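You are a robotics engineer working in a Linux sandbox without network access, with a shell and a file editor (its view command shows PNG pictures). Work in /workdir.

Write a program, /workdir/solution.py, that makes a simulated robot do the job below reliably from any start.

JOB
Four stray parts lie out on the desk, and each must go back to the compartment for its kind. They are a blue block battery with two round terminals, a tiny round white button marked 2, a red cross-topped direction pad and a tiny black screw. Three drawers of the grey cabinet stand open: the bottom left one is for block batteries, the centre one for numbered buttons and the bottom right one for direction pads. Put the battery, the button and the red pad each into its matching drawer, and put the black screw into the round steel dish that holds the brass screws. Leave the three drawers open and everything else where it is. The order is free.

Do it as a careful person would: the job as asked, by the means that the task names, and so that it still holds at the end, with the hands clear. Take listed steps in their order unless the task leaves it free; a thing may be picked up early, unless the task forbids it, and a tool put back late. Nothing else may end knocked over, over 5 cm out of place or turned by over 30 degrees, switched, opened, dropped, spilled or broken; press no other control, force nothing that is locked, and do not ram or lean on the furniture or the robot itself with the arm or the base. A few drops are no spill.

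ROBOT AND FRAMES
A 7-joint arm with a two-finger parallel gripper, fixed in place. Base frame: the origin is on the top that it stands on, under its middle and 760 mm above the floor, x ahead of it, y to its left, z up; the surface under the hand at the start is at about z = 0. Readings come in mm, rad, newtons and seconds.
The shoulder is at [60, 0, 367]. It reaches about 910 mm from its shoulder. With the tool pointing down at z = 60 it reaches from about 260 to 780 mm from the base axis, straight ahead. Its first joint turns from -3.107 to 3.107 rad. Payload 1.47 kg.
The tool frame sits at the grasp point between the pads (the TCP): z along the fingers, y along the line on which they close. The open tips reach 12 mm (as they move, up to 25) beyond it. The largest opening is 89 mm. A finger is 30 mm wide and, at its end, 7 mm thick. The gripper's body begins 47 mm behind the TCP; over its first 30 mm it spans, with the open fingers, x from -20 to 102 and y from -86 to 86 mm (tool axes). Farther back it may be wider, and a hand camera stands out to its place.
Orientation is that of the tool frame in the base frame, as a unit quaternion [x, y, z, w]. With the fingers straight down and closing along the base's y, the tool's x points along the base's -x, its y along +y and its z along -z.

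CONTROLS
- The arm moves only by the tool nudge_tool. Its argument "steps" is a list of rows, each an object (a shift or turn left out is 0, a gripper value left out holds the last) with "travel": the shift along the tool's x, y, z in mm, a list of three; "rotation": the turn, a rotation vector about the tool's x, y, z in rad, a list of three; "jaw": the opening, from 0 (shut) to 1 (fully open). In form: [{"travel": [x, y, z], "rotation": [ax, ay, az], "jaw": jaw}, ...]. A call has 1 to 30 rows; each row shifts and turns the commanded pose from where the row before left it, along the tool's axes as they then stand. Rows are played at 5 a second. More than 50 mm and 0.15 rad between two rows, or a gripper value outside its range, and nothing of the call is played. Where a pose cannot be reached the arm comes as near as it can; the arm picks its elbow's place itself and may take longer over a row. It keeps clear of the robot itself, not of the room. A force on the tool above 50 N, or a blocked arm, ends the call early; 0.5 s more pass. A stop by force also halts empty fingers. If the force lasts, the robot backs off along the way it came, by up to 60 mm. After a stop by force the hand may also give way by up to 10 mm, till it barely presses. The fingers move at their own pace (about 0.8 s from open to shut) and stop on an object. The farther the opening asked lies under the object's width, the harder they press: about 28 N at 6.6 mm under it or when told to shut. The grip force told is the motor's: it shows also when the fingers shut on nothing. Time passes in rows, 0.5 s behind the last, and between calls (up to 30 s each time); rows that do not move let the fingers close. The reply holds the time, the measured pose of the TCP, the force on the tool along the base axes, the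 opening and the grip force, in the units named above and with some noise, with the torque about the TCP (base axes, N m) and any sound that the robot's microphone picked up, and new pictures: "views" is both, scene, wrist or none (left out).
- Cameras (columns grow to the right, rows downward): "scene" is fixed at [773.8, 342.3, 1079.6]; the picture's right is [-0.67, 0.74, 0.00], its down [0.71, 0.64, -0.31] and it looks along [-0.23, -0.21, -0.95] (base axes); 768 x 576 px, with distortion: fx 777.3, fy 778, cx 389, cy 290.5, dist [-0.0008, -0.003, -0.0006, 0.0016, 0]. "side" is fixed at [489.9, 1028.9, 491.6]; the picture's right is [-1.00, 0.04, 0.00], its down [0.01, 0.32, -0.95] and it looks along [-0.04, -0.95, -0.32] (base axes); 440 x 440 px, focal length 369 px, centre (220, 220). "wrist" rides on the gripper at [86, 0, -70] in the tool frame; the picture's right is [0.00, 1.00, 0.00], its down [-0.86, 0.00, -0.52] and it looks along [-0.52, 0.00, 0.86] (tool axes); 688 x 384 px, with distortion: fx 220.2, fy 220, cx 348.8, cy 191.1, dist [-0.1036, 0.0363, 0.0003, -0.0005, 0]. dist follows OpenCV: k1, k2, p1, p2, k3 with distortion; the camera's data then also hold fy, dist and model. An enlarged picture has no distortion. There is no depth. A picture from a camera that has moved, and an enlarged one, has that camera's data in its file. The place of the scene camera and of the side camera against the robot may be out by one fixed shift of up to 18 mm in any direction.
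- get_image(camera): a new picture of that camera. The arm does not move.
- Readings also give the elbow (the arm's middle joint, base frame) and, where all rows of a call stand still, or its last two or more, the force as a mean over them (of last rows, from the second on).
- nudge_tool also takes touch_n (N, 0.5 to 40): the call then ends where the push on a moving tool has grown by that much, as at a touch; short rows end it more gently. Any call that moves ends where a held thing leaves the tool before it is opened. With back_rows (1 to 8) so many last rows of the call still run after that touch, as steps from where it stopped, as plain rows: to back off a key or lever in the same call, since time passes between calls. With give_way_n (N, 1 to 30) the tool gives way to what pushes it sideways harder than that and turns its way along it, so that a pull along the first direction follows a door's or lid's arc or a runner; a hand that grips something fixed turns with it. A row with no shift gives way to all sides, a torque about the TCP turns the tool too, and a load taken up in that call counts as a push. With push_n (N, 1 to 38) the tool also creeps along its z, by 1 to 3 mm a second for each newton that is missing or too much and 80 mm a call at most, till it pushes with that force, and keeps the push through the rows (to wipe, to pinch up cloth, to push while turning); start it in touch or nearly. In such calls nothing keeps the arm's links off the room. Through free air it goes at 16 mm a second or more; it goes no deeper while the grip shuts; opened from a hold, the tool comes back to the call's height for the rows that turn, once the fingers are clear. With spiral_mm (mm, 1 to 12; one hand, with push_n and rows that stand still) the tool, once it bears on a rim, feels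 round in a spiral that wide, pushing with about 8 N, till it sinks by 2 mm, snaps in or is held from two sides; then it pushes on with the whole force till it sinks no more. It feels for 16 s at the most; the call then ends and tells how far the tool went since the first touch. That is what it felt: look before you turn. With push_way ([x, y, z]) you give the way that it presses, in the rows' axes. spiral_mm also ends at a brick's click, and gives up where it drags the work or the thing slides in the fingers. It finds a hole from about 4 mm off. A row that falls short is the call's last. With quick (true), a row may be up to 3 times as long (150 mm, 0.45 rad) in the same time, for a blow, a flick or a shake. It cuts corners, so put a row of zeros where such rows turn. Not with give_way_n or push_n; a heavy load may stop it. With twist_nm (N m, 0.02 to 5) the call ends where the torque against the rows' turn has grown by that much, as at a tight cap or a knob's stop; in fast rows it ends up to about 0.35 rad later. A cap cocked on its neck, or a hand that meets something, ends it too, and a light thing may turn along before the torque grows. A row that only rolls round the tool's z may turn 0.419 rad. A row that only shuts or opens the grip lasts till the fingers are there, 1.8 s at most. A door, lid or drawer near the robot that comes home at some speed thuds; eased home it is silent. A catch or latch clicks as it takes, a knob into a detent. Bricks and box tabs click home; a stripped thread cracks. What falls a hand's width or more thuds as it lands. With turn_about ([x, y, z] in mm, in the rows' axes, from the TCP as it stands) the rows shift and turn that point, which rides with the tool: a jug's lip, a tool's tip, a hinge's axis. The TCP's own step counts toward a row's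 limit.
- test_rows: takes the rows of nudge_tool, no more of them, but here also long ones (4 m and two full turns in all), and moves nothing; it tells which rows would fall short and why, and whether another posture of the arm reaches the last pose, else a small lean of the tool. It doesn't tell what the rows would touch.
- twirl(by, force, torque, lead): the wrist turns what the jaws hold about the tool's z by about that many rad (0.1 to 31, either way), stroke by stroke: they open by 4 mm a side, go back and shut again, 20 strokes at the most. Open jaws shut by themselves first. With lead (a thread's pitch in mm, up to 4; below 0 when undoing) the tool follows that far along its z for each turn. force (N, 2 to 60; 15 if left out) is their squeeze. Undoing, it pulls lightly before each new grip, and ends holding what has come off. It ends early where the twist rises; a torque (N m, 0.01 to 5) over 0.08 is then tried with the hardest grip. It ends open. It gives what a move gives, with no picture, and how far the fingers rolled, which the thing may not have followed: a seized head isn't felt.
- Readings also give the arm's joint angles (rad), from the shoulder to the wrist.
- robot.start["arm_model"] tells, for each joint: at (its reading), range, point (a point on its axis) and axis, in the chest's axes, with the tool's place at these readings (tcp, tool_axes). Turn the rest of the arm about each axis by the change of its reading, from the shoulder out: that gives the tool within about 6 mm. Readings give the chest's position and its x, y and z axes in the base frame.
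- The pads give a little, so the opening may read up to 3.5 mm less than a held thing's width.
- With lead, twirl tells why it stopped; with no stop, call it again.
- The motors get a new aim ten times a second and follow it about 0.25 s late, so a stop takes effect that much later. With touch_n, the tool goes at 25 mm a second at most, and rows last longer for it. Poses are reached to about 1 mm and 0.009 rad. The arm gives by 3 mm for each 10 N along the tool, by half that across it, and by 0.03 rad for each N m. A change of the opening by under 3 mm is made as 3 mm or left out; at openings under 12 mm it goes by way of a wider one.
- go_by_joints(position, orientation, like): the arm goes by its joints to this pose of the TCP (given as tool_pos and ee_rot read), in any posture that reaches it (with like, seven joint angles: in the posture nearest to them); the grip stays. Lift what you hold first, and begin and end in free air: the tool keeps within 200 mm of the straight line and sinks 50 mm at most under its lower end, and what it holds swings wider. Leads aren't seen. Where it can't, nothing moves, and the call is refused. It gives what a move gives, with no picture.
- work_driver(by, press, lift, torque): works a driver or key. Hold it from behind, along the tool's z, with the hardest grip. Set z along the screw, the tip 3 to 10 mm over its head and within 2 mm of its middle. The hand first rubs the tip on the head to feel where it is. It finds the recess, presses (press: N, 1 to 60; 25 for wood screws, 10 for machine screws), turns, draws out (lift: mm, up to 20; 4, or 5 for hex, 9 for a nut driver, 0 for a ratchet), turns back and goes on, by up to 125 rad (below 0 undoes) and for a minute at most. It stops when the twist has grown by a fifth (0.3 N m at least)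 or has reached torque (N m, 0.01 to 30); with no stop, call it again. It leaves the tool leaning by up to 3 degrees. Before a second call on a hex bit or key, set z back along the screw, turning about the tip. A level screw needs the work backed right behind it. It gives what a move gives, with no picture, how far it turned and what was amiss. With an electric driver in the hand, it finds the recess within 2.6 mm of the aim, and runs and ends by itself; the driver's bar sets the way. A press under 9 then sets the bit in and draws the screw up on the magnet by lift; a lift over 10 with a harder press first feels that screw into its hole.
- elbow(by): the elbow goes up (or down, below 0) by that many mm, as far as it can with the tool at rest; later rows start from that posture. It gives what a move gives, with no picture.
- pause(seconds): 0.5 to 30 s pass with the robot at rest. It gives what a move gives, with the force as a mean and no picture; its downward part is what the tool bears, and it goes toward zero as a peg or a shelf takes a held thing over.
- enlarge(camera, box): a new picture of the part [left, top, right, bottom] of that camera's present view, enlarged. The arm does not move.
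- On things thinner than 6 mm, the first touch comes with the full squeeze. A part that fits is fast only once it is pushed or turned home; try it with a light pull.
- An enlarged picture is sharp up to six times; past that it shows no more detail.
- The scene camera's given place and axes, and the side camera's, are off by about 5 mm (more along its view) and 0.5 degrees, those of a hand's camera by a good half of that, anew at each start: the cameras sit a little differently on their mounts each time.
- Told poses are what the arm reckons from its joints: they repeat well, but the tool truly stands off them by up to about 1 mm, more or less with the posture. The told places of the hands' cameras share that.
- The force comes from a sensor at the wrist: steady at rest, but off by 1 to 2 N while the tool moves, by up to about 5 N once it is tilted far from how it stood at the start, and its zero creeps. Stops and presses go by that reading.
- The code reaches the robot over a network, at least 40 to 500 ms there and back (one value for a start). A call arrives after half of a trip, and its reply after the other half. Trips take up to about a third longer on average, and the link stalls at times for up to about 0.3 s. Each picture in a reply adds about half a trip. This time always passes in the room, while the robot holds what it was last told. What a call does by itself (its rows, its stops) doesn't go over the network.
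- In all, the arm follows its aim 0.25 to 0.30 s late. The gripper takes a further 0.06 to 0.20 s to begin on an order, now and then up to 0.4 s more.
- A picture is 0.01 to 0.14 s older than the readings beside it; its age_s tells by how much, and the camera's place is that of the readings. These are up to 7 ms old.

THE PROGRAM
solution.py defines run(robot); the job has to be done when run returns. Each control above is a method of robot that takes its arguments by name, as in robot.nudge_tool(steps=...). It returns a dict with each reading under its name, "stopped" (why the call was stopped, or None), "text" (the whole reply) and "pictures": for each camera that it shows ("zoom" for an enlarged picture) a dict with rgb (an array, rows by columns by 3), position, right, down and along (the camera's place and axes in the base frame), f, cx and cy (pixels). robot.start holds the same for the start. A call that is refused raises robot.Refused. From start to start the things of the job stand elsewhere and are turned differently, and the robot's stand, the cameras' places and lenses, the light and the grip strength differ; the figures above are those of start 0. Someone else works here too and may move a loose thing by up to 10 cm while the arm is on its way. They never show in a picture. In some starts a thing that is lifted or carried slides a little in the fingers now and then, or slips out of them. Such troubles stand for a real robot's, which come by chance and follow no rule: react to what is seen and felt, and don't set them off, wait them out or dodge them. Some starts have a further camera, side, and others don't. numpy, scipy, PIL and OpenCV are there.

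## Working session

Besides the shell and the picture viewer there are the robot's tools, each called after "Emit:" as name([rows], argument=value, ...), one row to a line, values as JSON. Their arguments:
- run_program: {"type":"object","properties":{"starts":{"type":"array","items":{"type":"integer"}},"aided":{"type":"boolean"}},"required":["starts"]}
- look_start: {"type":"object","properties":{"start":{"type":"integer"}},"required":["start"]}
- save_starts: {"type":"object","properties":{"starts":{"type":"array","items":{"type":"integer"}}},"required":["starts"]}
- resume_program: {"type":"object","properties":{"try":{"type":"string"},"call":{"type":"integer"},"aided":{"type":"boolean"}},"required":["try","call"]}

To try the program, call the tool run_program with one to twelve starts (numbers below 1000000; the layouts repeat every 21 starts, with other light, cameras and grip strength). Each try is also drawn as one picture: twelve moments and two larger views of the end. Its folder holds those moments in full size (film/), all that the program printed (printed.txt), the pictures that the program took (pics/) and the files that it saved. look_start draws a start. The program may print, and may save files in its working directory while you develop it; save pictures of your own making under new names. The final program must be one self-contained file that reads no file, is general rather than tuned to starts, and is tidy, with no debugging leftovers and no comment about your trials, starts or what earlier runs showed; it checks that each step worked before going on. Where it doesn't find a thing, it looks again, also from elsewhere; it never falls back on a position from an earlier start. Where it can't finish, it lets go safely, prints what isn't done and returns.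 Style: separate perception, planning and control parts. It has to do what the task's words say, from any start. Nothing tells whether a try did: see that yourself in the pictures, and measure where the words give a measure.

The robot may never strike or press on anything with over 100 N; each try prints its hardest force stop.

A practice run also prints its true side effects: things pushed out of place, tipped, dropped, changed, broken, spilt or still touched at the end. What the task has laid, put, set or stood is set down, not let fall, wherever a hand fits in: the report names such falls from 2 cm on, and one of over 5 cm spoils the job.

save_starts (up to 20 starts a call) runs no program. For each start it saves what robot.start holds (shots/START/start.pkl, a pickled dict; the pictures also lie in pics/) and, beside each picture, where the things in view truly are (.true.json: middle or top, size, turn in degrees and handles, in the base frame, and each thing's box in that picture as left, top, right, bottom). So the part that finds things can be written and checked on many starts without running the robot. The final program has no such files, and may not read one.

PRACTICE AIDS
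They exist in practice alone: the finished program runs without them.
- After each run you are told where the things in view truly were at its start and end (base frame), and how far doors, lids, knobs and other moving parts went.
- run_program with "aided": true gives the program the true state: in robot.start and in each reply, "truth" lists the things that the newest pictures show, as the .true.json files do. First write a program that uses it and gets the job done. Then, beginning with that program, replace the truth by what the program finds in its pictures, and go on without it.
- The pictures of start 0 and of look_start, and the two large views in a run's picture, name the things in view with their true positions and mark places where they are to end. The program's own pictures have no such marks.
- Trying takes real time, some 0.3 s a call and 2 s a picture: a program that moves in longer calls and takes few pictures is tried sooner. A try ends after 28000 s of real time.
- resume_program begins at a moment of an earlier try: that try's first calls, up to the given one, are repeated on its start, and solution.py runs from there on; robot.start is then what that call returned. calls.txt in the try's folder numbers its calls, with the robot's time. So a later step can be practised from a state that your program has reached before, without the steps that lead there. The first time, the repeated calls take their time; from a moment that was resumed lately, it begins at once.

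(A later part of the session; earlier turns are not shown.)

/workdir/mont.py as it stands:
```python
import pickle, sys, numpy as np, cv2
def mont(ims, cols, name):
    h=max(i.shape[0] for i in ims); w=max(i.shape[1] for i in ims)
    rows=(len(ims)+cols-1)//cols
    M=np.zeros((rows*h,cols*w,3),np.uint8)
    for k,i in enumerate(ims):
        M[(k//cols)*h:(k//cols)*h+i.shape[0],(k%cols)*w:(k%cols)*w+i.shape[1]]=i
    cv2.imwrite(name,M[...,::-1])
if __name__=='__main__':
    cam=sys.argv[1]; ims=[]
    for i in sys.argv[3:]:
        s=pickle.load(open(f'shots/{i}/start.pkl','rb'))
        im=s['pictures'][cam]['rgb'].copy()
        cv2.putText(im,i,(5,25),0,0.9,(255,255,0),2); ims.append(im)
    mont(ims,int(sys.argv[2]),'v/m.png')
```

```bash
cd /workdir && sed -n 290,600p src/e_job.py; cat src/z_debug.py; cat lib.py
```

```text
                if all(np.linalg.norm(guess - spot) > 25 for spot in refuted):
                    refuted.append(guess)
                    self.last_seen.setdefault("dish", guess)
                    try:
                        place = self.inspect_dish(guess)
                    except Trouble as trouble:
                        print(f"could not look everywhere: {trouble}")
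                        place = None
                    if place is not None:
                        return place
        raise Trouble("the dish was not found")

    # ---- Handling parts ------------------------------------------------------------------------------

    def plan_carries(self, release, place):
        """Routes that take a part from where it lies to its release; into the dish they lead straight down."""
        grasp, headroom = release.grasp, DISH_HEADROOM * (place.name == "dish")
        room = self.room(grasp.part, [(place.centre, DISH_RADIUS + 12)] if headroom else [], place.drawer)
        room = replace(room, clutter=(*room.clutter, place.contents))
        goal = shifted(release.stance, headroom * UP)
        routes = plan_routes(room, grasp.stance, goal, grasp.release_opening, grasp.load)
        return [route.with_descent(headroom) if headroom else route for route in islice(routes, 2)]

    def plan_transfer(self, part, place):
        """A release, the route to hover over its grasp and the route that carries the part; None if out of reach."""
        if self.hand.is_contorted:
            self.straighten()
        room, grasps = self.room(), plan_grasps(self.room(part), part, self.failed_grasps[part.kind])
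        for ceiling, release in product((LOW_CARRY, np.inf), plan_releases(room, place, grasps)[:8]):
            grasp = release.grasp
            carries = [route for route in self.plan_carries(release, place)
                       if route.stances[:, 2].max() < release.stance[2] + ceiling]
            if carries:
                self.line_up(grasp.stance)
                approaches = plan_routes(room, self.hand.stance, grasp.hover, grasp.opening)
                for approach, carry in product(islice(approaches, 2), carries):
                    if self.hand.can_follow(approach.stances, carry.stances):
                        return release, approach, carry
        return None

    def look_again(self, part, place):
        """From the hover: the part as it lies now, or None if it has gone."""
        view = self.look(square(part.centre * [1, 1, 0], 18 + 1.5 * part.radius, part.size[2]))
        if view.sees(part.corners(), self.cabinet).mean() < 0.6:
            return part
        return self.best_match(view, part, place, 0.3)

    def close_in(self, grasp, shift):
        """From the hover, feel the way down to a part and grip it; a screw is taken with the tips on the desk."""
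        hand, on_desk = self.hand, TIP_HEIGHT[grasp.part.kind] == 0
        goal = hand.aligned(shifted(grasp.stance, shift))[0]
        hover, along = hand.stance, attitude(goal)[:, 2]
        try:
            if hand.move(shifted(goal, -7 * along), CAUTIOUS, touch=4.0):
                raise Trouble("the fingers met something on the way down")
            touched = hand.move(shifted(goal, 3.0 * on_desk * along), CREEPING, touch=2.5)
            if (touched and hand.stance[2] > goal[2] + 2.5) or (on_desk and not touched):
                raise Trouble("the fingers did not get down beside it")
            if on_desk:
                hand.move(shifted(hand.stance, -DESK_PRELOAD * UP), CREEPING)
            hand.grip(grasp.width if grasp.square else min(grasp.part.size), grasp.width)
        except Trouble:
            self.failed_grasps[grasp.part.kind].append(grasp.stance)
            if hand.grip_force > 5:
                hand.open(grasp.opening)
            hand.move(hover, GENTLE)
            raise

    def carry(self, release, route, place):
        """Take the held part along a route and set it down; if that fails, bring it back to where it lay."""
        hand, grasp = self.hand, release.grasp
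        way_out, way_in = np.split(hand.aligned(route.stances), [len(route.way_out)])
        way_out[:, :3] += hand.stance[:3] - way_out[0, :3]
        trail = [hand.stance]
        try:
            for goal in (*way_out[1:], way_in[0]):
                hand.move(goal, GENTLE)
                trail.append(goal)
            if place.name == "dish":
                self.confirm_dish(place)
            self.lower(release, way_in, trail)
        except Dropped:
            hand.retrace(trail[len(way_out):])
            raise
        except Trouble:
            self.failed_grasps[grasp.part.kind].append(grasp.stance)
            self.set_back(grasp, trail)
            raise
        hand.open(grasp.release_opening)
        hand.retrace(trail[len(way_out):])

    def lower(self, release, way_in, trail):
        """Feel along the way in and on down as far as the hand fits, adding the stances passed to `trail`."""
        hand, end = self.hand, way_in[-1]
        for goal in way_in[1:]:
            if hand.move(goal, CAUTIOUS, touch=3.5):
                aside, above = np.linalg.norm((hand.stance - end)[:2]), hand.stance[2] - end[2]
                if aside > 8 or release.drop + above > LONGEST_DROP:
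                    raise Trouble("the hand met something on the way in")
                return
            trail.append(goal)
        touched = hand.move(shifted(end, -release.sink * UP), CREEPING, touch=2.5)
        if touched and hand.stance[2] > end[2] - release.height + 4:
            hand.move(shifted(hand.stance, 2.0 * UP), CREEPING)

    def set_back(self, grasp, trail):
        """Go back along a trail and let go where it began."""
        hand = self.hand
        hand.retrace(trail[1:])
        hand.move(trail[0], CAUTIOUS, touch=3.0)
        hand.open(grasp.opening)
        hand.move(shifted(hand.stance, -HOVER * attitude(hand.stance)[:, 2]), GENTLE)

    def confirm_dish(self, place):
        """From over the dish, make sure that it is still there, and keep the picture to compare with afterwards."""
        frame = place.snapshots[0].frame
        view = self.look(frame)
        quality, centre = measure_dish(view, self.cabinet, place.centre, 20.0)
        if quality < 0.28 or np.linalg.norm((centre - place.centre)[:2]) > 9:
            raise Trouble("the dish is not where it was")
        place.snapshots.insert(0, Snapshot(view, self.hand.stance, frame))

    def transfer(self, kind, place):
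        """Find a part and take it to a place; tells whether a way was found to do so.

        The fingers go down only where two pictures agree that the part lies.
        """
        earlier = None
        for _ in range(4):
            part = self.locate(kind, place)
            plan = self.plan_transfer(part, place)
            if plan is None:
                return False
            release, approach, route = plan
            self.hand.open(release.grasp.opening)
            self.hand.follow(approach.stances)
            seen = self.look_again(part, place)
            witness = next((other for other in (seen, earlier) if other is not None and other.lies_like(part)), None)
            if witness is not None:
                break
            earlier = part
            self.free_hand()
        else:
            raise Trouble("it never lay where it had just been seen")
        self.close_in(release.grasp, (witness.centre - part.centre) / 2)
        self.desk.forget(part)
        try:
            self.carry(release, route, place)
            centre = release.grasp.load.posed(release.stance)[0]
        except Dropped as trouble:
            print(f"{kind}: {trouble}")
            centre = release.grasp.load.posed(self.hand.stance)[0]
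        self.last_seen[kind], self.sightings[kind] = centre, []
        if place.name == "desk":
            self.sightings[kind] = [replace(part, centre=np.r_[centre[:2], part.centre[2]])]
        return True

    def free_hand(self):
        """Lower whatever is still held until it touches, get out into the open and spread the fingers."""
        hand = self.hand
        if hand.held_width is not None:
            opening, hand.held_width = hand.opening + 8, None
            hand.move(np.r_[hand.stance[:2], 20.0, hand.stance[3:]], CAUTIOUS, touch=3.0)
            hand.open(opening)
        if hand.opening < MAX_OPENING - 5:
            self.rise()
            hand.open(MAX_OPENING)

    def retake(self, before, place):
        """Take a snapshot of a place again, from the same stance or else from near it."""
        hand = self.hand
        if np.linalg.norm(hand.stance[:3] - before.stance[:3]) > 3:
            self.free_hand()
            room = self.room(hollow=place.drawer)
            nearby = plan_looks(room, hand.lens, before.stance, place.centre[None], before.view.position, hand.opening)
            self.travel([before.stance, *nearby], room)
        view = self.look(before.frame)
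        if place.drawer is not None:
            self.note_push(view, place.drawer)
        return view

    def has_arrived(self, kind, place):
        """Look into a place again, for a part that was not there before."""
        least_area = 0.3 * PART_SIZE[kind][0] * PART_SIZE[kind][1]
        return any(newcomer_area(place, before.view, self.retake(before, place), kind) > least_area
                   for before in place.snapshots)

    # ---- A part under the centre drawer --------------------------------------------------------------

    def handle_grips(self, drawer, pushed_in):
        """Ways to hold a drawer's handle. If things beside it seem to be in the way, a slanting view tells more."""
        mirror = np.array([1, drawer[0], 1])
        beside = box_corners(box((40, 180), (180, 260), (0, 100))) * mirror
        for eye in ((230, 40, 210), (320, 220, 200), (200, 400, 230)):
            if not plan_handle_grips(self.room(), drawer, pushed_in):
                with suppress(Trouble):
                    self.look_at(self.cabinet.to_base(beside), self.cabinet.to_base(eye * mirror))
        return plan_handle_grips(self.room(), drawer, pushed_in)

    def slide_drawer(self, drawer, pushed_in):
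        """Slide a drawer by its handle until it is pushed in so far, and look where it ended."""
        hand, outward, before = self.hand, self.cabinet.outward, self.cabinet.pushed_in.get(drawer, 0.0)
        self.free_hand()
        goals = [shifted(grip, HANDLE_APPROACH * outward) for grip in self.handle_grips(drawer, pushed_in)]
        if goals:
            self.line_up(goals[0])
            hand.open(HANDLE_OPENING)
        if not self.go_to_any(goals, self.room()):
            raise Trouble("no clear way leads to a drawer's handle")
        try:
            hand.move(shifted(hand.stance, -HANDLE_APPROACH * outward), CAUTIOUS, touch=3.0)
            hand.grip(2 * HANDLE_HALF, 2 * HANDLE_HALF, give_way_n=4.0)
            hand.move(shifted(hand.stance, (before - pushed_in) * outward), CAUTIOUS, give_way_n=6.0)
        except Trouble as trouble:
            print(f"drawer: {trouble}")
        hand.open(HANDLE_OPENING)
        hand.move(shifted(hand.stance, (HANDLE_APPROACH + max(pushed_in - before, 0.0)) * outward), GENTLE)
        self.cabinet = self.cabinet.with_push(drawer, min(before, pushed_in))
        self.free_hand()
        self.look_into(drawer)

    def drawers_ajar(self):
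        """The drawers that should stand open but are slid in, the lower ones first."""
        return sorted((drawer for drawer, push in self.cabinet.pushed_in.items() if push > AJAR),
                      key=lambda drawer: drawer[1])

    def reopen_drawers(self):
        for drawer in self.drawers_ajar():
            for _ in range(3):
                if drawer in self.drawers_ajar():
                    try:
                        self.slide_drawer(drawer, 0.0)
                    except Trouble as trouble:
                        print(f"drawer: {trouble}")

    def bring_into_the_open(self, kind):
        """Move a part that is hard to get at onto the bare desk, sliding drawers out of the way if need be."""
        part = self.sightings[kind][0]
        place = open_place(self.room(part).clutter[0], self.cabinet)
        if self.transfer(kind, place) or not self.cabinet.overhangs(part.centre):
            return
        neighbour = (1 if self.cabinet.to_local(part.centre)[1] > 0 else -1, 0)
        try:
            for drawer in (CENTRE_DRAWER, neighbour):
                self.slide_drawer(drawer, DEEPEST_PUSH)
                if self.transfer(kind, place):
                    return
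        finally:
            self.reopen_drawers()

    # ---- The whole job -------------------------------------------------------------------------------

    def put_away(self, kind):
        """One attempt at a part; tells whether it now lies in its place."""
        self.free_hand()
        place = self.examine_drawer(kind) if kind in DRAWER_OF else self.examine_dish()
        if place.drawer in self.drawers_ajar():
            raise Trouble("its drawer is not fully open")
        if not self.transfer(kind, place):
            print(f"{kind}: it cannot be carried straight from where it lies")
            self.bring_into_the_open(kind)
            return False
        return self.has_arrived(kind, place)

    def recover(self):
        """After a trouble: free the hand, straighten the arm and leave the drawers as they should be."""
        for step in (self.free_hand, self.straighten, self.reopen_drawers):
            with suppress(Trouble):
                step()

    def do(self):
        self.find_cabinet()
        self.cabinet_views = list(self.survey(NEAR_PATCHES + ["nook"], 380.0)) or self.cabinet_views
        self.cabinet, _ = fit_cabinet(self.cabinet_views, self.cabinet)
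        for kind in list(self.left):
            for _ in range(ATTEMPTS):
                try:
                    if self.put_away(kind):
                        self.left.remove(kind)
                        print(f"{kind}: put away")
                        break
                except Trouble as trouble:
                    print(f"{kind}: {trouble}")
                    self.recover()
        self.free_hand()
        self.reopen_drawers()


def run(robot):
    job = Job(robot)
    try:
        job.do()
    except Trouble as trouble:
        print(f"stopped: {trouble}")
    undone = job.left + ["a drawer is not fully open"] * bool(job.cabinet and job.drawers_ajar())
    print("not done: " + ", ".join(undone) if undone else "all four parts are put away")

# ---------------- debug harness
import pickle, time, sys, traceback
np.set_printoptions(suppress=True, precision=1, linewidth=220)
LOG = []; TRUE = []
def D(*a):
    with open('log.txt', 'a') as f: print(*a, file=f)
_look = Hand.look
def look(self, points=None):
    v = _look(self, points)
    names = [f.name for f in traceback.extract_stack()[-6:-1] if f.name not in ('look', 'look_at', 'w', 'run', '_run', 'front_view')]
    LOG.append(dict(tag=names[-1], view=dict(v.__dict__), stance=self.stance.copy(), cab=JOB.cabinet and (JOB.cabinet.origin, JOB.cabinet.yaw, JOB.cabinet.pushed_in)))
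    D('LOOK', len(LOG) - 1, names[-1], 'f %.0f' % v.focal[0], 'eye', (JOB.cabinet.to_local(v.position) if JOB.cabinet else v.position).round(), np.degrees(self.stance[3:]).round())
    return v
Hand.look = look
def short(r):
    if isinstance(r, Part): return 'Part(%s %s yaw %.0f h %.0f q %.2f)' % (r.kind, r.centre[:2], np.degrees(r.yaw) % 180, r.size[2], r.quality)
    if isinstance(r, Cabinet): return 'Cab(%s %.2f)' % (r.origin[:2], np.degrees(r.yaw))
    if isinstance(r, Release): return 'Rel(b%.0f o%.0f w %.0f gtilt %.0f gcost %.0f at %s %s drop %.0f h %.0f sink %.0f cost %.0f)' % (r.grasp.purchase.bite, r.grasp.purchase.offset, r.grasp.width, np.degrees(r.grasp.stance[5]), r.grasp.cost, JOB.cabinet.to_local(r.grasp.load.posed(r.stance)[0]).round(), np.degrees(r.stance[3:] - [JOB.cabinet.yaw, 0, 0]).round(), r.drop, r.height, r.sink, r.cost)
    if isinstance(r, Route): return 'Route(%s)' % [JOB.cabinet.to_local(s[:3]).round().astype(int).tolist() for s in r.stances]
    if isinstance(r, Place): return 'Place(%s)' % r.centre
    if isinstance(r, (list, tuple)): return '[' + ', '.join(short(x) for x in r[:4]) + ']'
    if isinstance(r, float): return '%.2f' % r
    return str(r)[:80]
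def wrapit(owner, name, skip_empty=False):
    f = owner[name] if isinstance(owner, dict) else getattr(owner, name)
    def w(*a, **k):
        t = time.process_time(); r = f(*a, **k)
        if not (skip_empty and not r): D('  ', name, short(r), '%.1fs' % (time.process_time() - t))
        return r
    if isinstance(owner, dict): owner[name] = w
    else: setattr(owner, name, w)
for n in ('guess_cabinet', 'fit_cabinet', 'measure_mount_error', 'measure_push', 'measure_dish', 'brass_area', 'newcomer_area', 'measure_white'): wrapit(globals(), n)
for n in ('find_parts', 'find_dishes'): wrapit(globals(), n, True)
for n in ('plan_transfer', 'look_again', 'straighten'): wrapit(Job, n)
class Spy:
    def __init__(s, r): s.r = r; s.start = r.start; s.Refused = r.Refused
    def __getattr__(s, n):
        def call(**k):
            try: r = getattr(s.r, n)(**k)
            except s.Refused as e: D('    REFUSED', n, e); raise
            for t in r.get('truth') or []: TRUE.append((len(LOG), t))
            s.n = s.__dict__.get('n', 0) + 1
            if n == 'test_rows':
                if r.get('would fall short'): D('    test_rows', len(k['steps']), str(r['would fall short'])[:300])
            elif n != 'enlarge':
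                D('    #%d' % s.n, n[:5], len(k.get('steps', [])), k.get('touch_n', ''), (JOB.cabinet.to_local(r['tool_pos']) if JOB.cabinet else np.array(r['tool_pos'])), 'w', r['width'], 'F', np.array(r['force']), 'q', np.array(r['joint angles']), (r['stopped'] or '')[:90], r.get('sound') or '')
            return r
        return call
_run = run
_init = Job.__init__
def init(self, robot):
    global JOB
    JOB = self; _init(self, robot)
Job.__init__ = init
_print = print
def print(*a, **k):
    _print(*a, **k)
    if 'file' not in k: D('PRINT', *a)
def run(robot):
    try: _run(Spy(robot))
    except Exception: _print(traceback.format_exc()[-1500:])
    finally:
        pickle.dump(dict(log=LOG, true=TRUE, white=JOB.white, mount=JOB.hand.mount_error, cab=JOB.cabinet and (JOB.cabinet.origin, JOB.cabinet.yaw), desk=JOB.desk and JOB.desk.filled), open('L.pkl', 'wb'))
        _print('cpu %.0f' % time.process_time())
import pickle,glob,sys,time,numpy as np,cv2
for f in('a_models','b_perception','c_planning','d_control','e_job'): exec(open(f'/workdir/src/{f}.py').read())
from mont import mont
import truth
np.set_printoptions(suppress=True,precision=2,linewidth=220)
def rundir(n):
    a,_,b=str(n).partition('.');return glob.glob('/workdir/runs/%03d_start%s'%(int(a),b or '*'))[0]
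def start_of(n): return int(rundir(n).split('start')[1].split('_')[0])
def load(n):
    L=pickle.load(open(rundir(n)+'/L.pkl','rb'))
    for e in L['log']:
        v=View.__new__(View);v.__dict__.update(e['view']);e['v']=v
    L['start']=start_of(n)
    d,o,u,_=truth.layout(L['start']%21);L['truth']=d;L['tcab']=Cabinet(np.r_[o,0],np.arctan2(u[1],u[0]))
    return L
def label(im,t):
    im=np.ascontiguousarray(im).copy();cv2.putText(im,str(t),(5,22),0,0.7,(255,255,0),2);return im
if __name__=='__main__':
    L=load(sys.argv[1]);ids=[int(a) for a in sys.argv[2:]]
    mont([label(L['log'][i]['v'].rgb,f"{i} {L['log'][i]['tag']}") for i in ids],2 if len(ids)<9 else 3,'v/m.png')
def desk_until(L,i):
    cab=Cabinet(*L['log'][i]['cab']);desk=DeskMap(Cabinet(*next(e['cab'] for e in L['log'] if e['cab'])),L['white'])
    for e in L['log'][:i+1]:
        if e['tag'] not in('find_cabinet','look_at_fingers'): desk.add(e['v'])
    return cab,desk
ARM=ArmModel(pickle.load(open('/workdir/shots/13/start.pkl','rb')))
```

```bash
cd /workdir && cat lg.sh; ls runs | tr '\n' ' '; echo; ./lg.sh 30.60 '^    #' 170 | head -230
```

```text
#!/bin/bash
# lg.sh RUN [grep -v pattern]
d=$(python3 -c "
import glob,sys
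a,_,b='$1'.partition('.');print(glob.glob('/workdir/runs/%03d_start%s'%(int(a),b or '*'))[0])")
grep -v "${2:-^$}" $d/log.txt | sed -e 's/  */ /g; s/\[ /[/g' | cut -c1-${3:-220}
003_start0 004_start0 005_start0 006_start0 007_start0 008_start2 009_start0 009_start11 009_start12 009_start17 009_start18 009_start4 010_start11 011_start2 012_start11 012_start12 012_start13 012_start14 013_start13 014_start12 015_start12 016_start12 017_start12 018_start0 018_start11 018_start13 018_start18 019_start14 019_start18 019_start21 019_start4 020_start16 020_start18 020_start21 021_start1 021_start2 021_start3 021_start37 021_start39 021_start5 022_start10 022_start58 022_start6 022_start7 022_start8 022_start9 023_start12 023_start15 023_start17 023_start19 023_start20 023_start32 023_start34 024_start34 025_start42 025_start43 025_start53 025_start55 025_start59 025_start79 027_start79 028_start44 028_start45 028_start46 028_start47 028_start48 028_start49 028_start50 028_start51 029_start0 029_start9 030_start100 030_start52 030_start54 030_start56 030_start57 030_start60 030_start61 030_start62 
 guess_cabinet [Cab([728. 32.] 135.00), 6.440945] 0.4s
LOOK 0 find_cabinet f 205 eye [347. -32. 325.] [205. -0. -32.]
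 guess_cabinet [Cab([710. 35.] 135.00), 4.5525575] 0.5s
LOOK 1 find_cabinet f 353 eye [347. -32. 325.] [205. -0. -32.]
 guess_cabinet [Cab([710. 35.] 136.00), 5.0524206] 0.1s
 fit_cabinet [Cab([715.7 43.1] 135.06), 0.81] 0.1s
 measure_white [1. 1. 1.] 0.0s
LOOK 2 look_over f 423 eye [380. -69. 385.] [299. -0. 17.]
LOOK 3 look_at_fingers f 514 eye [380. -69. 385.] [299. -0. 17.]
 measure_mount_error [[3.1 4.3 1.3], 1.00] 0.2s
 find_parts [Part(button [304.6 368.2] yaw 82 h 10 q 0.27)] 0.1s
 find_dishes [[0.66, [310.9 193.5 24. ]]] 0.5s
LOOK 4 look_over f 437 eye [177. -62. 384.] [302. -0. 19.]
 find_parts [Part(button [501.5 156.3] yaw 110 h 10 q 1.00)] 0.0s
 find_parts [Part(pad [463.7 56.5] yaw 11 h 8 q 1.00)] 0.0s
 find_parts [Part(screw [507.1 159.6] yaw 69 h 4 q 0.63)] 0.1s
LOOK 5 look_over f 454 eye [172. 173. 383.] [306. 0. 18.]
 find_parts [Part(button [502.2 157.4] yaw 74 h 10 q 1.00)] 0.0s
 find_parts [Part(pad [463.5 57.4] yaw 45 h 8 q 1.00)] 0.0s
 find_parts [Part(screw [397.9 -94.6] yaw 4 h 4 q 1.00), Part(screw [510. 161.1] yaw 123 h 4 q 0.33)] 0.2s
LOOK 6 look_over f 389 eye [159. 421. 384.] [244. -1. 18.]
 find_parts [Part(screw [395.3 -95.3] yaw 5 h 4 q 1.00), Part(screw [100. -128.] yaw 31 h 4 q 0.54), Part(screw [538.7 -146.1] yaw 23 h 4 q 0.28), Part(screw [562.4 -150.
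 find_dishes [[0.43, [230.2 -265.6 24. ]]] 0.5s
LOOK 7 look_over f 414 eye [362. 316. 386.] [477. 29. 21.]
 find_parts [Part(screw [-219.6 -15.3] yaw 159 h 4 q 0.43)] 0.2s
 find_dishes [[0.73, [281.5 188.6 24. ]]] 0.5s
 straighten None 0.7s
LOOK 8 look_over f 426 eye [395. 165. 383.] [120. 0. 19.]
 find_parts [Part(button [498.6 162.1] yaw 165 h 10 q 1.00), Part(button [425.2 405.8] yaw 75 h 10 q 0.45), Part(button [342.3 326. ] yaw 170 h 10 q 0.33)] 0.1s
 find_parts [Part(screw [507.6 165.3] yaw 139 h 4 q 0.56), Part(screw [96.4 217.2] yaw 151 h 4 q 0.51), Part(screw [76.3 216.7] yaw 60 h 4 q 0.27)] 0.1s
 find_dishes [[0.78, [281.8 185.7 24. ]]] 0.5s
LOOK 9 survey f 459 eye [302. -5. 167.] [132. -1. -27.]
 find_parts [Part(battery [689.9 18. ] yaw 117 h 45 q 1.00)] 0.1s
 find_dishes [[0.46, [631.8 38.8 24. ]]] 0.5s
 fit_cabinet [Cab([714.6 43.6] 134.94), 0.77] 0.2s
LOOK 10 look_into f 429 eye [19. -111. 270.] [-42. -0. 7.]
 measure_push 1.00 0.2s
 fit_cabinet [Cab([713.9 43.3] 134.90), 0.76] 0.4s
LOOK 11 inspect f 748 eye [231. 14. 147.] [86. -0. -20.]
 find_parts [Part(battery [692.4 18.8] yaw 122 h 45 q 0.98)] 0.3s
 plan_transfer None 1.3s
PRINT battery: it cannot be carried straight from where it lies
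LOOK 12 inspect f 669 eye [228. 15. 146.] [81. -4. -15.]
 find_parts [Part(battery [693.2 18.6] yaw 123 h 45 q 0.98)] 0.3s
 plan_transfer None 1.3s
 straighten None 0.9s
LOOK 13 look_into f 362 eye [20. -5. 339.] [8. 0. 11.]
 measure_push 109.00 0.2s
LOOK 14 inspect f 454 eye [4. 33. 223.] [-40. -0. 22.]
 find_parts [Part(battery [691.7 14. ] yaw 107 h 45 q 1.00)] 0.2s
 plan_transfer None 1.4s
LOOK 15 handle_grips f 629 eye [221. 36. 215.] [39. -0. -11.]
LOOK 16 handle_grips f 542 eye [317. 209. 194.] [130. -1. -15.]
 straighten None 0.8s
LOOK 17 look_into f 387 eye [22. 115. 262.] [23. -0. 10.]
 measure_push 110.00 0.2s
LOOK 18 inspect f 455 eye [3. 41. 226.] [-41. -0. 21.]
 find_parts [Part(battery [691.6 13.8] yaw 106 h 45 q 1.00)] 0.2s
 plan_transfer [Rel(b19 o0 w 28 gtilt -20 gcost 23 at [210. 0. 23.] [-56. 0. -20.] drop 9 h 0 sink 3 cost 23), Route([[63, 41, 128], [63, 41, 150], [76, 37, 128], [21, 37
LOOK 19 look_again f 569 eye [127. 34. 149.] [136. -0. -20.]
 find_parts [Part(battery [689.7 16. ] yaw 108 h 45 q 1.00)] 0.3s
 look_again Part(battery [689.7 16. ] yaw 108 h 45 q 1.00) 0.3s
PRINT battery: the part slipped out of the fingers
 straighten None 0.9s
LOOK 20 look_into f 382 eye [20. 111. 265.] [20. 0. 10.]
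 measure_push 1.00 0.1s
 straighten None 0.7s
LOOK 21 look_into f 361 eye [24. 2. 338.] [11. -0. 13.]
 measure_push -2.00 0.2s
LOOK 22 look_into f 375 eye [18. -122. 274.] [11. -6. 9.]
 measure_push 0.00 0.2s
 fit_cabinet [Cab([714. 43.2] 134.88), 0.80] 0.4s
LOOK 23 inspect f 469 eye [230. 7. 150.] [71. -1. -7.]
 find_parts [Part(battery [644.4 51.1] yaw 131 h 45 q 1.00)] 0.3s
 plan_transfer None 1.4s
PRINT battery: it cannot be carried straight from where it lies
LOOK 24 inspect f 531 eye [227. 9. 149.] [76. -1. -15.]
 find_parts [Part(battery [643.7 51.7] yaw 130 h 45 q 1.00)] 0.3s
 plan_transfer None 1.3s
 straighten None 0.8s
PRINT battery: the arm did not get where it was sent
 straighten None 0.9s
LOOK 25 look_into f 398 eye [23. -119. 279.] [17. -0. 9.]
 measure_push 0.00 0.1s
 fit_cabinet [Cab([714. 43.2] 134.88), 0.80] 0.5s
LOOK 26 inspect f 575 eye [227. 9. 149.] [80. -5. -13.]
 find_parts [Part(battery [643.9 51.5] yaw 130 h 45 q 1.00)] 0.3s
 plan_transfer None 1.3s
PRINT battery: it cannot be carried straight from where it lies
LOOK 27 inspect f 642 eye [229. 6. 150.] [84. -0. -21.]
 find_parts [Part(battery [643.5 51.8] yaw 131 h 45 q 1.00)] 0.3s
 plan_transfer None 1.2s
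 straighten None 0.8s
PRINT drawer: the fingers closed to 0.0 mm instead of 65 mm
LOOK 28 look_into f 370 eye [20. 3. 341.] [12. -1. 11.]
 measure_push 109.00 0.2s
LOOK 29 inspect f 499 eye [47. 44. 210.] [13. 0. 2.]
 find_parts [Part(battery [645.1 50.4] yaw 132 h 45 q 1.00)] 0.2s
 plan_transfer None 1.2s
LOOK 30 handle_grips f 643 eye [222. 33. 209.] [40. 0. -18.]
LOOK 31 handle_grips f 533 eye [317. 213. 201.] [129. -1. -10.]
LOOK 32 handle_grips f 584 eye [199. 395. 226.] [-135. -12. -14.]
 straighten None 1.2s
LOOK 33 look_into f 374 eye [25. -2. 341.] [13. -1. 11.]
 measure_push -1.00 0.2s
PRINT battery: no clear way leads to a drawer's handle
 straighten None 0.8s
LOOK 34 look_into f 391 eye [23. -117. 278.] [10. 0. 10.]
 measure_push 0.00 0.1s
 fit_cabinet [Cab([714. 43.4] 134.88), 0.79] 0.4s
LOOK 35 inspect f 511 eye [230. 7. 148.] [72. -0. -12.]
 find_parts [Part(battery [644.1 51. ] yaw 131 h 45 q 1.00)] 0.3s
 plan_transfer None 1.1s
PRINT battery: it cannot be carried straight from where it lies
LOOK 36 inspect f 538 eye [232. 4. 146.] [75. 2. -13.]
 find_parts [Part(battery [644. 51.] yaw 130 h 45 q 1.00)] 0.3s
 plan_transfer None 1.2s
 straighten None 0.9s
LOOK 37 look_into f 376 eye [25. -3. 340.] [13. -1. 10.]
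 measure_push 107.00 0.1s
LOOK 38 inspect f 493 eye [48. 44. 211.] [13. -0. 3.]
 find_parts [Part(battery [645.2 50.1] yaw 133 h 45 q 1.00)] 0.2s
 plan_transfer None 1.1s
LOOK 39 handle_grips f 574 eye [216. 42. 211.] [37. -4. -3.]
LOOK 40 handle_grips f 531 eye [319. 215. 201.] [127. -1. -12.]
LOOK 41 handle_grips f 624 eye [202. 400. 238.] [-132. -11. -9.]
 straighten None 0.6s
LOOK 42 look_into f 375 eye [25. -2. 341.] [13. -1. 11.]
 measure_push 0.00 0.1s
PRINT battery: no clear way leads to a drawer's handle
 straighten None 0.7s
LOOK 43 look_into f 390 eye [23. -117. 281.] [10. -0. 10.]
 measure_push 0.00 0.1s
 fit_cabinet [Cab([713.3 42.5] 134.41), 0.81] 0.4s
LOOK 44 inspect f 445 eye [225. 14. 149.] [67. -3. -10.]
 find_parts [Part(battery [644.2 51.2] yaw 131 h 45 q 1.00)] 0.3s
 plan_transfer None 1.3s
PRINT battery: it cannot be carried straight from where it lies
LOOK 45 inspect f 482 eye [223. 14. 154.] [70. -2. -7.]
 find_parts [Part(battery [644. 51.3] yaw 131 h 45 q 1.00)] 0.2s
 plan_transfer None 1.2s
 straighten None 0.9s
LOOK 46 look_into f 362 eye [19. -5. 337.] [7. 0. 10.]
 measure_push 109.00 0.1s
LOOK 47 inspect f 512 eye [47. 38. 212.] [8. -1. 1.]
 find_parts [Part(battery [644.9 50. ] yaw 133 h 45 q 1.00)] 0.2s
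 plan_transfer None 1.2s
LOOK 48 handle_grips f 582 eye [225. 40. 209.] [38. -5. -5.]
LOOK 49 handle_grips f 537 eye [322. 210. 201.] [128. -1. -10.]
LOOK 50 handle_grips f 613 eye [202. 387. 226.] [-134. -7. -6.]
 straighten None 1.3s
LOOK 51 look_into f 366 eye [24. 1. 336.] [13. -0. 12.]
 measure_push 0.00 0.1s
PRINT battery: no clear way leads to a drawer's handle
 straighten None 0.7s
LOOK 52 look_into f 385 eye [21. -124. 278.] [10. -2. 9.]
 measure_push -1.00 0.1s
 fit_cabinet [Cab([714.6 42.2] 135.05), 0.85] 0.4s
LOOK 53 inspect f 508 eye [227. 10. 148.] [73. -3. -12.]
 find_parts [Part(battery [643.8 51.1] yaw 130 h 45 q 1.00)] 0.2s
 plan_transfer None 1.2s
PRINT battery: it cannot be carried straight from where it lies
LOOK 54 inspect f 520 eye [232. 10. 151.] [73. -1. -8.]
 find_parts [Part(battery [644.3 51.4] yaw 131 h 45 q 1.00)] 0.3s
 plan_transfer None 1.2s
 straighten None 0.9s
LOOK 55 look_into f 371 eye [19. 3. 340.] [12. -0. 11.]
 measure_push 108.00 0.1s
LOOK 56 inspect f 501 eye [49. 11. 204.] [7. 1. 6.]
 find_parts [Part(battery [644.7 49.9] yaw 132 h 45 q 1.00)] 0.2s
 plan_transfer None 1.2s
LOOK 57 handle_grips f 616 eye [221. 40. 208.] [42. -1. -8.]
LOOK 58 handle_grips f 542 eye [321. 212. 199.] [128. 0. -13.]
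LOOK 59 handle_grips f 626 eye [193. 394. 223.] [-130. -8. -7.]
 straighten None 0.7s
LOOK 60 look_into f 366 eye [20. -3. 338.] [9. 0. 10.]
 measure_push -2.00 0.1s
PRINT battery: no clear way leads to a drawer's handle
 straighten None 0.7s
LOOK 61 look_into f 399 eye [24. -118. 279.] [17. 0. 9.]
 measure_push -1.00 0.1s
 fit_cabinet [Cab([714.5 42.2] 135.02), 0.85] 0.4s
LOOK 62 inspect f 466 eye [227. 10. 144.] [70. -4. -13.]
 find_parts [Part(battery [644.2 51.2] yaw 131 h 45 q 1.00)] 0.2s
 plan_transfer None 1.1s
PRINT battery: it cannot be carried straight from where it lies
LOOK 63 inspect f 497 eye [229. 12. 149.] [73. -1. -10.]
 find_parts [Part(battery [644. 51.3] yaw 131 h 45 q 1.00)] 0.2s
 plan_transfer None 1.2s
 straighten None 0.9s
LOOK 64 look_into f 360 eye [24. -1. 337.] [11. -0. 12.]
 measure_push 109.00 0.1s
LOOK 65 inspect f 519 eye [48. 40. 213.] [7. 0. 1.]
 find_parts [Part(battery [644.9 49.8] yaw 133 h 45 q 1.00)] 0.2s
 plan_transfer None 1.2s
LOOK 66 handle_grips f 609 eye [218. 34. 213.] [39. -2. -8.]
LOOK 67 handle_grips f 530 eye [322. 210. 198.] [124. -1. -13.]
LOOK 68 handle_grips f 659 eye [194. 398. 233.] [-130. -8. -7.]
 straighten None 0.6s
LOOK 69 look_into f 359 eye [21. -0. 340.] [12. -0. 13.]
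 measure_push 2.00 0.1s
PRINT battery: no clear way leads to a drawer's handle
 straighten None 0.8s
LOOK 70 look_into f 396 eye [23. -118. 279.] [17. 0. 9.]
 measure_push -1.00 0.1s
 fit_cabinet [Cab([714.7 42.2] 135.06), 0.85] 0.6s
LOOK 71 inspect f 501 eye [227. 6. 144.] [73. -3. -13.]
 find_parts [Part(battery [643.9 51.5] yaw 130 h 45 q 1.00)] 0.2s
 plan_transfer None 1.2s
PRINT battery: it cannot be carried straight from where it lies
LOOK 72 inspect f 485 eye [230. 14. 148.] [73. 0. -15.]
 find_parts [Part(battery [643.7 51.6] yaw 131 h 45 q 1.00)] 0.3s
 plan_transfer None 1.2s
 straighten None 0.9s
LOOK 73 look_into f 367 eye [20. -3. 338.] [9. 0. 10.]
 measure_push 109.00 0.1s
LOOK 74 inspect f 470 eye [46. 42. 210.] [11. 0. 5.]
 find_parts [Part(battery [645.3 49.9] yaw 133 h 45 q 1.00)] 0.2s
 plan_transfer None 1.2s
LOOK 75 handle_grips f 657 eye [221. 38. 206.] [44. -0. -15.]
LOOK 76 handle_grips f 551 eye [321. 215. 195.] [130. 0. -16.]
LOOK 77 handle_grips f 604 eye [204. 405. 234.] [-133. -12. -10.]
 straighten None 0.6s
LOOK 78 look_into f 361 eye [33. 10. 338.] [-101. 0. 11.]
 measure_push -2.00 0.1s
PRINT battery: no clear way leads to a drawer's handle
 straighten None 0.7s
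LOOK 79 look_into f 362 eye [20. -3. 337.] [6. 0. 11.]
 measure_push -1.00 0.1s
 fit_cabinet [Cab([713.9 42.5] 134.82), 0.87] 0.4s
```

```bash
cd /workdir && ./lg.sh 30.60 'xxx' 260 | sed -n '/^LOOK 18 /,/^LOOK 29 /p' | sed 's/ q \[.*\]//' | head -190
```

```text
LOOK 18 inspect f 455 eye [3. 41. 226.] [-41. -0. 21.]
 find_parts [Part(battery [691.6 13.8] yaw 106 h 45 q 1.00)] 0.2s
 plan_transfer [Rel(b19 o0 w 28 gtilt -20 gcost 23 at [210. 0. 23.] [-56. 0. -20.] drop 9 h 0 sink 3 cost 23), Route([[63, 41, 128], [63, 41, 150], [76, 37, 128], [21, 37, 116]]), Route([[-1, 37, 55], [119, 37, 70], [119, 37, 82], [212, -3, 87], [212, -3, 55]]
 #104 nudge 1 [62.8 41.1 128.4] w 44.1 F [1.1 -0.4 0.2] 
 #105 nudge 3 [62.6 41.1 150.5] w 44.1 F [0.5 -0.4 -0.2] 
 #106 nudge 24 [69.4 38.8 139.4] w 44.1 F [0.5 0.2 0. ] 
 #107 nudge 24 [75.6 37.8 128. ] w 44.1 F [0.6 -0.2 0. ] 
 #108 nudge 5 [21.3 36.4 115.5] w 44.1 F [0.7 -0.3 0.2] 
LOOK 19 look_again f 569 eye [127. 34. 149.] [136. -0. -20.]
 find_parts [Part(battery [689.7 16. ] yaw 108 h 45 q 1.00)] 0.3s
 look_again Part(battery [689.7 16. ] yaw 108 h 45 q 1.00) 0.3s
 #110 nudge 10 4.0 [1.7 37. 61.9] w 44.1 F [0.7 -0.1 0.4] 
 #111 nudge 8 2.5 [0.9 36.2 54.5] w 44.1 F [0.8 -0.1 0.1] 
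 #112 nudge 1 [0.9 36.6 55. ] w 27.9 F [0.8 -0.2 0.1] 
 #113 nudge 10 [71.6 37.5 63.9] w 17.7 F [0.8 -0.4 -0.5] stopped in row 6: the held thing left the tool; the commanded pose is now the measured one 
PRINT battery: the part slipped out of the fingers
 #114 nudge 6 [77.8 47.2 119.3] w 17.7 F [0.6 -0.6 -0.3] 
 #115 nudge 1 [77.7 47.2 118.9] w 88.3 F [0.7 -0.6 -0.2] 
 #117 nudge 17 [327.6 128.1 389.9] w 88.3 F [0.4 0. -0.2] 
 #118 go_by 0 [326.6 128.7 389.9] w 88.3 F [0.2 -0.1 0. ] 
 straighten None 0.9s
 #120 nudge 23 [326.7 128.6 389.6] w 88.3 F [0.3 0.2 -0.1] 
 #121 nudge 9 [326.5 128.5 390. ] w 88.3 F [0.9 -0.1 0.4] 
 #122 nudge 1 [326.6 128.4 390. ] w 80.4 F [0.9 -0.5 0.1] 
 #124 nudge 17 [43.9 126.5 108.7] w 80.4 F [0.8 -0.6 0.3] 
 #125 nudge 5 [37.2 116. 55.8] w 80.4 F [0.6 -0.5 0.5] 
 #126 nudge 8 3.0 [-7.5 116.5 55.9] w 80.4 F [0.6 -0.6 0.2] 
 #127 nudge 1 [-7.7 116.5 56. ] w 67.3 F [1.4 1. 0.6] 
 #128 nudge 17 [48. 116.8 56.3] w 67.3 F [2.8 1.3 2.9] 
 #129 nudge 17 [101.7 116.6 56.6] w 67.3 F [2. 1.2 0.1] 
 #130 nudge 1 [102.2 116.9 56.6] w 80.0 F [0.7 -0.8 0.2] 
 #131 nudge 5 [147.3 117. 56.2] w 80.0 F [0.5 -0.8 0.1] 
 #132 nudge 8 [193.2 115.6 121.7] w 80.0 F [0.6 -0.8 -0.1] 
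 #133 nudge 1 [193.2 115.6 121.5] w 88.7 F [0.6 -0.8 0.1] 
 #135 nudge 18 [124.8 146.7 151.5] w 88.7 F [0.3 -0.2 0. ] 
 #136 nudge 18 [58.2 178.7 182.3] w 88.7 F [0.4 -0.3 0.1] 
LOOK 20 look_into f 382 eye [20. 111. 265.] [20. 0. 10.]
 measure_push 1.00 0.1s
 #139 nudge 15 [325.9 128.9 390.2] w 88.7 F [0.3 -0.3 -0.4] 
 #140 go_by 0 [326.5 128.2 390.2] w 88.7 F [0.2 -0.4 -0.1] 
 straighten None 0.7s
 #142 nudge 23 [326.8 128.4 389.9] w 88.7 F [0.7 -0.3 -0.2] 
 #143 nudge 15 [327.1 128.7 389.6] w 88.7 F [1. -1. 0.3] 
 #144 nudge 1 [327.1 128.7 389.6] w 80.0 F [0.9 -1.2 0.3] 
 #146 nudge 17 [37.2 0.5 146.8] w 80.0 F [0.9 -1. 0.2] 
 #147 nudge 3 [38.5 -0.4 123.9] w 80.0 F [1. -1.1 0.6] 
 #148 nudge 8 3.0 [-6.7 -0.1 123.2] w 80.0 F [1.1 -0.9 0.1] 
 #149 nudge 1 [-6. 0.5 123.9] w 67.3 F [-0.6 -2.1 1.2] 
 #150 nudge 17 [48.2 0.4 123.8] w 67.3 F [-2.2 -3.9 1.8] 
 #151 nudge 17 [103.3 0.6 123.6] w 67.3 F [-4.6 -6.5 1.3] 
 #152 nudge 1 [103.9 0.7 123.9] w 80.0 F [1.1 -1.2 0. ] 
 #153 nudge 5 [148.3 0.1 123.1] w 80.0 F [0.9 -1.2 0. ] 
 #154 nudge 8 [221. 0.3 157.2] w 80.0 F [1.1 -1.2 0.3] 
 #155 nudge 1 [220.9 0.4 157. ] w 88.7 F [1.1 -1. 0.2] 
 #157 nudge 22 [144.9 28.3 203.3] w 88.7 F [0.8 -0.4 -0.5] 
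 #158 nudge 22 [69.2 59.3 250.5] w 88.7 F [0.6 -0.2 -0.2] 
LOOK 21 look_into f 361 eye [24. 2. 338.] [11. -0. 13.]
 measure_push -2.00 0.2s
 #161 nudge 7 [59.3 -55.1 190.9] w 88.7 F [0.2 -0.6 -0.2] 
LOOK 22 look_into f 375 eye [18. -122. 274.] [11. -6. 9.]
 measure_push 0.00 0.2s
 fit_cabinet [Cab([714. 43.2] 134.88), 0.80] 0.4s
 #164 nudge 6 [159.7 -54.5 191.6] w 88.7 F [0.5 -0.7 0. ] 
 #165 nudge 18 [193.5 96.8 92.5] w 88.7 F [0.3 -0.2 0.2] 
LOOK 23 inspect f 469 eye [230. 7. 150.] [71. -1. -7.]
 find_parts [Part(battery [644.4 51.1] yaw 131 h 45 q 1.00)] 0.3s
 plan_transfer None 1.4s
PRINT battery: it cannot be carried straight from where it lies
 #168 nudge 5 [178.3 100.9 105.9] w 88.7 F [0.6 -0.6 -0.4] 
LOOK 24 inspect f 531 eye [227. 9. 149.] [76. -1. -15.]
 find_parts [Part(battery [643.7 51.7] yaw 130 h 45 q 1.00)] 0.3s
 plan_transfer None 1.3s
 #171 nudge 15 [327.1 129.3 390.1] w 88.7 F [0.3 -0.2 0. ] 
 #172 go_by 0 [326.6 129. 390.3] w 88.7 F [0.7 -0.3 0. ] 
 straighten None 0.8s
 #174 nudge 23 [326.6 128.3 389.9] w 88.7 F [0.4 0.1 -0.1] 
 #175 nudge 15 [326.8 128.8 389.8] w 88.7 F [1. -0.9 0.4] 
 #176 nudge 1 [326.8 128.8 389.7] w 80.0 F [0.9 -1. 0.3] 
 #178 nudge 15 [146.5 0.4 146.8] w 80.0 F [0.7 -1.2 0.6] 
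 #179 nudge 3 [147.4 -0.3 123.6] w 80.0 F [0.8 -1. 0.5] 
 #180 nudge 8 3.0 [102.3 -0.6 124.2] w 80.0 F [0.6 -0.7 0.7] 
 #181 nudge 1 [101.7 0.6 124.1] w 67.3 F [-3.3 -5.7 1. ] 
 #182 nudge 17 [49. 0.6 124.2] w 67.3 F [-3.9 -6. 0.8] 
 #183 nudge 17 [-6.9 0.9 124.6] w 67.3 F [-2.4 -5.2 2.5] 
 #184 nudge 1 [-6.5 0.8 124.4] w 80.0 F [1.2 -1. 0.2] 
 #185 nudge 13 [146.5 3.9 124.4] w 80.0 F [1.4 -0.9 0.1] 
PRINT battery: the arm did not get where it was sent
 #186 nudge 8 [219.2 6.9 158.2] w 80.0 F [1.3 -0.7 0.1] 
 #187 nudge 1 [219.2 7.1 158.1] w 88.7 F [1.2 -0.8 0.1] 
 #189 nudge 16 [326.1 128.1 390.3] w 88.7 F [0.7 -0.2 -0.1] 
 #190 go_by 0 [326.6 128.1 389.9] w 88.7 F [0.7 -0.3 -0.3] 
 straighten None 0.9s
 #192 nudge 16 [65. -52.4 196.5] w 88.7 F [0.6 -0.1 -0.4] 
LOOK 25 look_into f 398 eye [23. -119. 279.] [17. -0. 9.]
 measure_push 0.00 0.1s
 fit_cabinet [Cab([714. 43.2] 134.88), 0.80] 0.5s
 #195 nudge 20 [170.5 93.2 181.6] w 88.7 F [0.9 -0.5 -0.3] 
 #196 nudge 5 [170.7 93.2 100.7] w 88.7 F [0.7 -0.3 0. ] 
LOOK 26 inspect f 575 eye [227. 9. 149.] [80. -5. -13.]
 find_parts [Part(battery [643.9 51.5] yaw 130 h 45 q 1.00)] 0.3s
 plan_transfer None 1.3s
PRINT battery: it cannot be carried straight from where it lies
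 #199 nudge 6 [165.9 92.5 117.3] w 88.7 F [0.6 -0.4 0.3] 
LOOK 27 inspect f 642 eye [229. 6. 150.] [84. -0. -21.]
 find_parts [Part(battery [643.5 51.8] yaw 131 h 45 q 1.00)] 0.3s
 plan_transfer None 1.2s
 #202 nudge 14 [327.4 129.3 389.4] w 88.7 F [0.7 -0.1 -0.4] 
 #203 go_by 0 [326.6 128.3 390.2] w 88.7 F [0.7 -0.3 -0.6] 
 straighten None 0.8s
 #205 nudge 23 [326.8 128.4 389.7] w 88.7 F [0.6 -0.3 -0.2] 
 #206 nudge 15 [326.7 128.7 389.9] w 88.7 F [1.1 -1. -0.1] 
 #207 nudge 1 [326.5 128.8 389.9] w 80.0 F [1.2 -1.1 -0.3] 
 #209 nudge 15 [145.8 -0.1 146.3] w 80.0 F [1.1 -0.8 0.2] 
 #210 nudge 3 [147.5 -0.1 123.8] w 80.0 F [1.3 -0.8 0.2] 
 #211 nudge 8 3.0 [102.7 -0.3 123.3] w 80.0 F [0.9 -0.9 0.2] 
 #212 nudge 1 [102.8 -0.5 123.6] w 0.0 F [1.1 -0.7 0.3] 
PRINT drawer: the fingers closed to 0.0 mm instead of 65 mm
 #213 nudge 1 [102.7 -0.4 123.5] w 79.6 F [0.8 -0.8 0. ] 
 #214 nudge 13 [256. -0.1 123.6] w 79.6 F [1.2 -1.1 0. ] 
 #215 nudge 4 [255.4 -0. 145.1] w 79.6 F [0.9 -0.9 0. ] 
 #216 nudge 1 [255.3 -0.2 145.3] w 88.7 F [0.9 -0.7 0.1] 
 #218 nudge 22 [161. 31.5 200.4] w 88.7 F [0.2 -0.6 -0.3] 
 #219 nudge 22 [64.8 62.9 255. ] w 88.7 F [0.5 0.3 -0.1] 
LOOK 28 look_into f 370 eye [20. 3. 341.] [12. -1. 11.]
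 measure_push 109.00 0.2s
 #222 nudge 7 [97.3 115.6 137. ] w 88.7 F [0.4 0.1 -0.2] 
LOOK 29 inspect f 499 eye [47. 44. 210.] [13. 0. 2.]
```

```bash
cd /workdir && python3 lib.py 30.60 18 19 22 23 29 30
```

```text
(no output)
```

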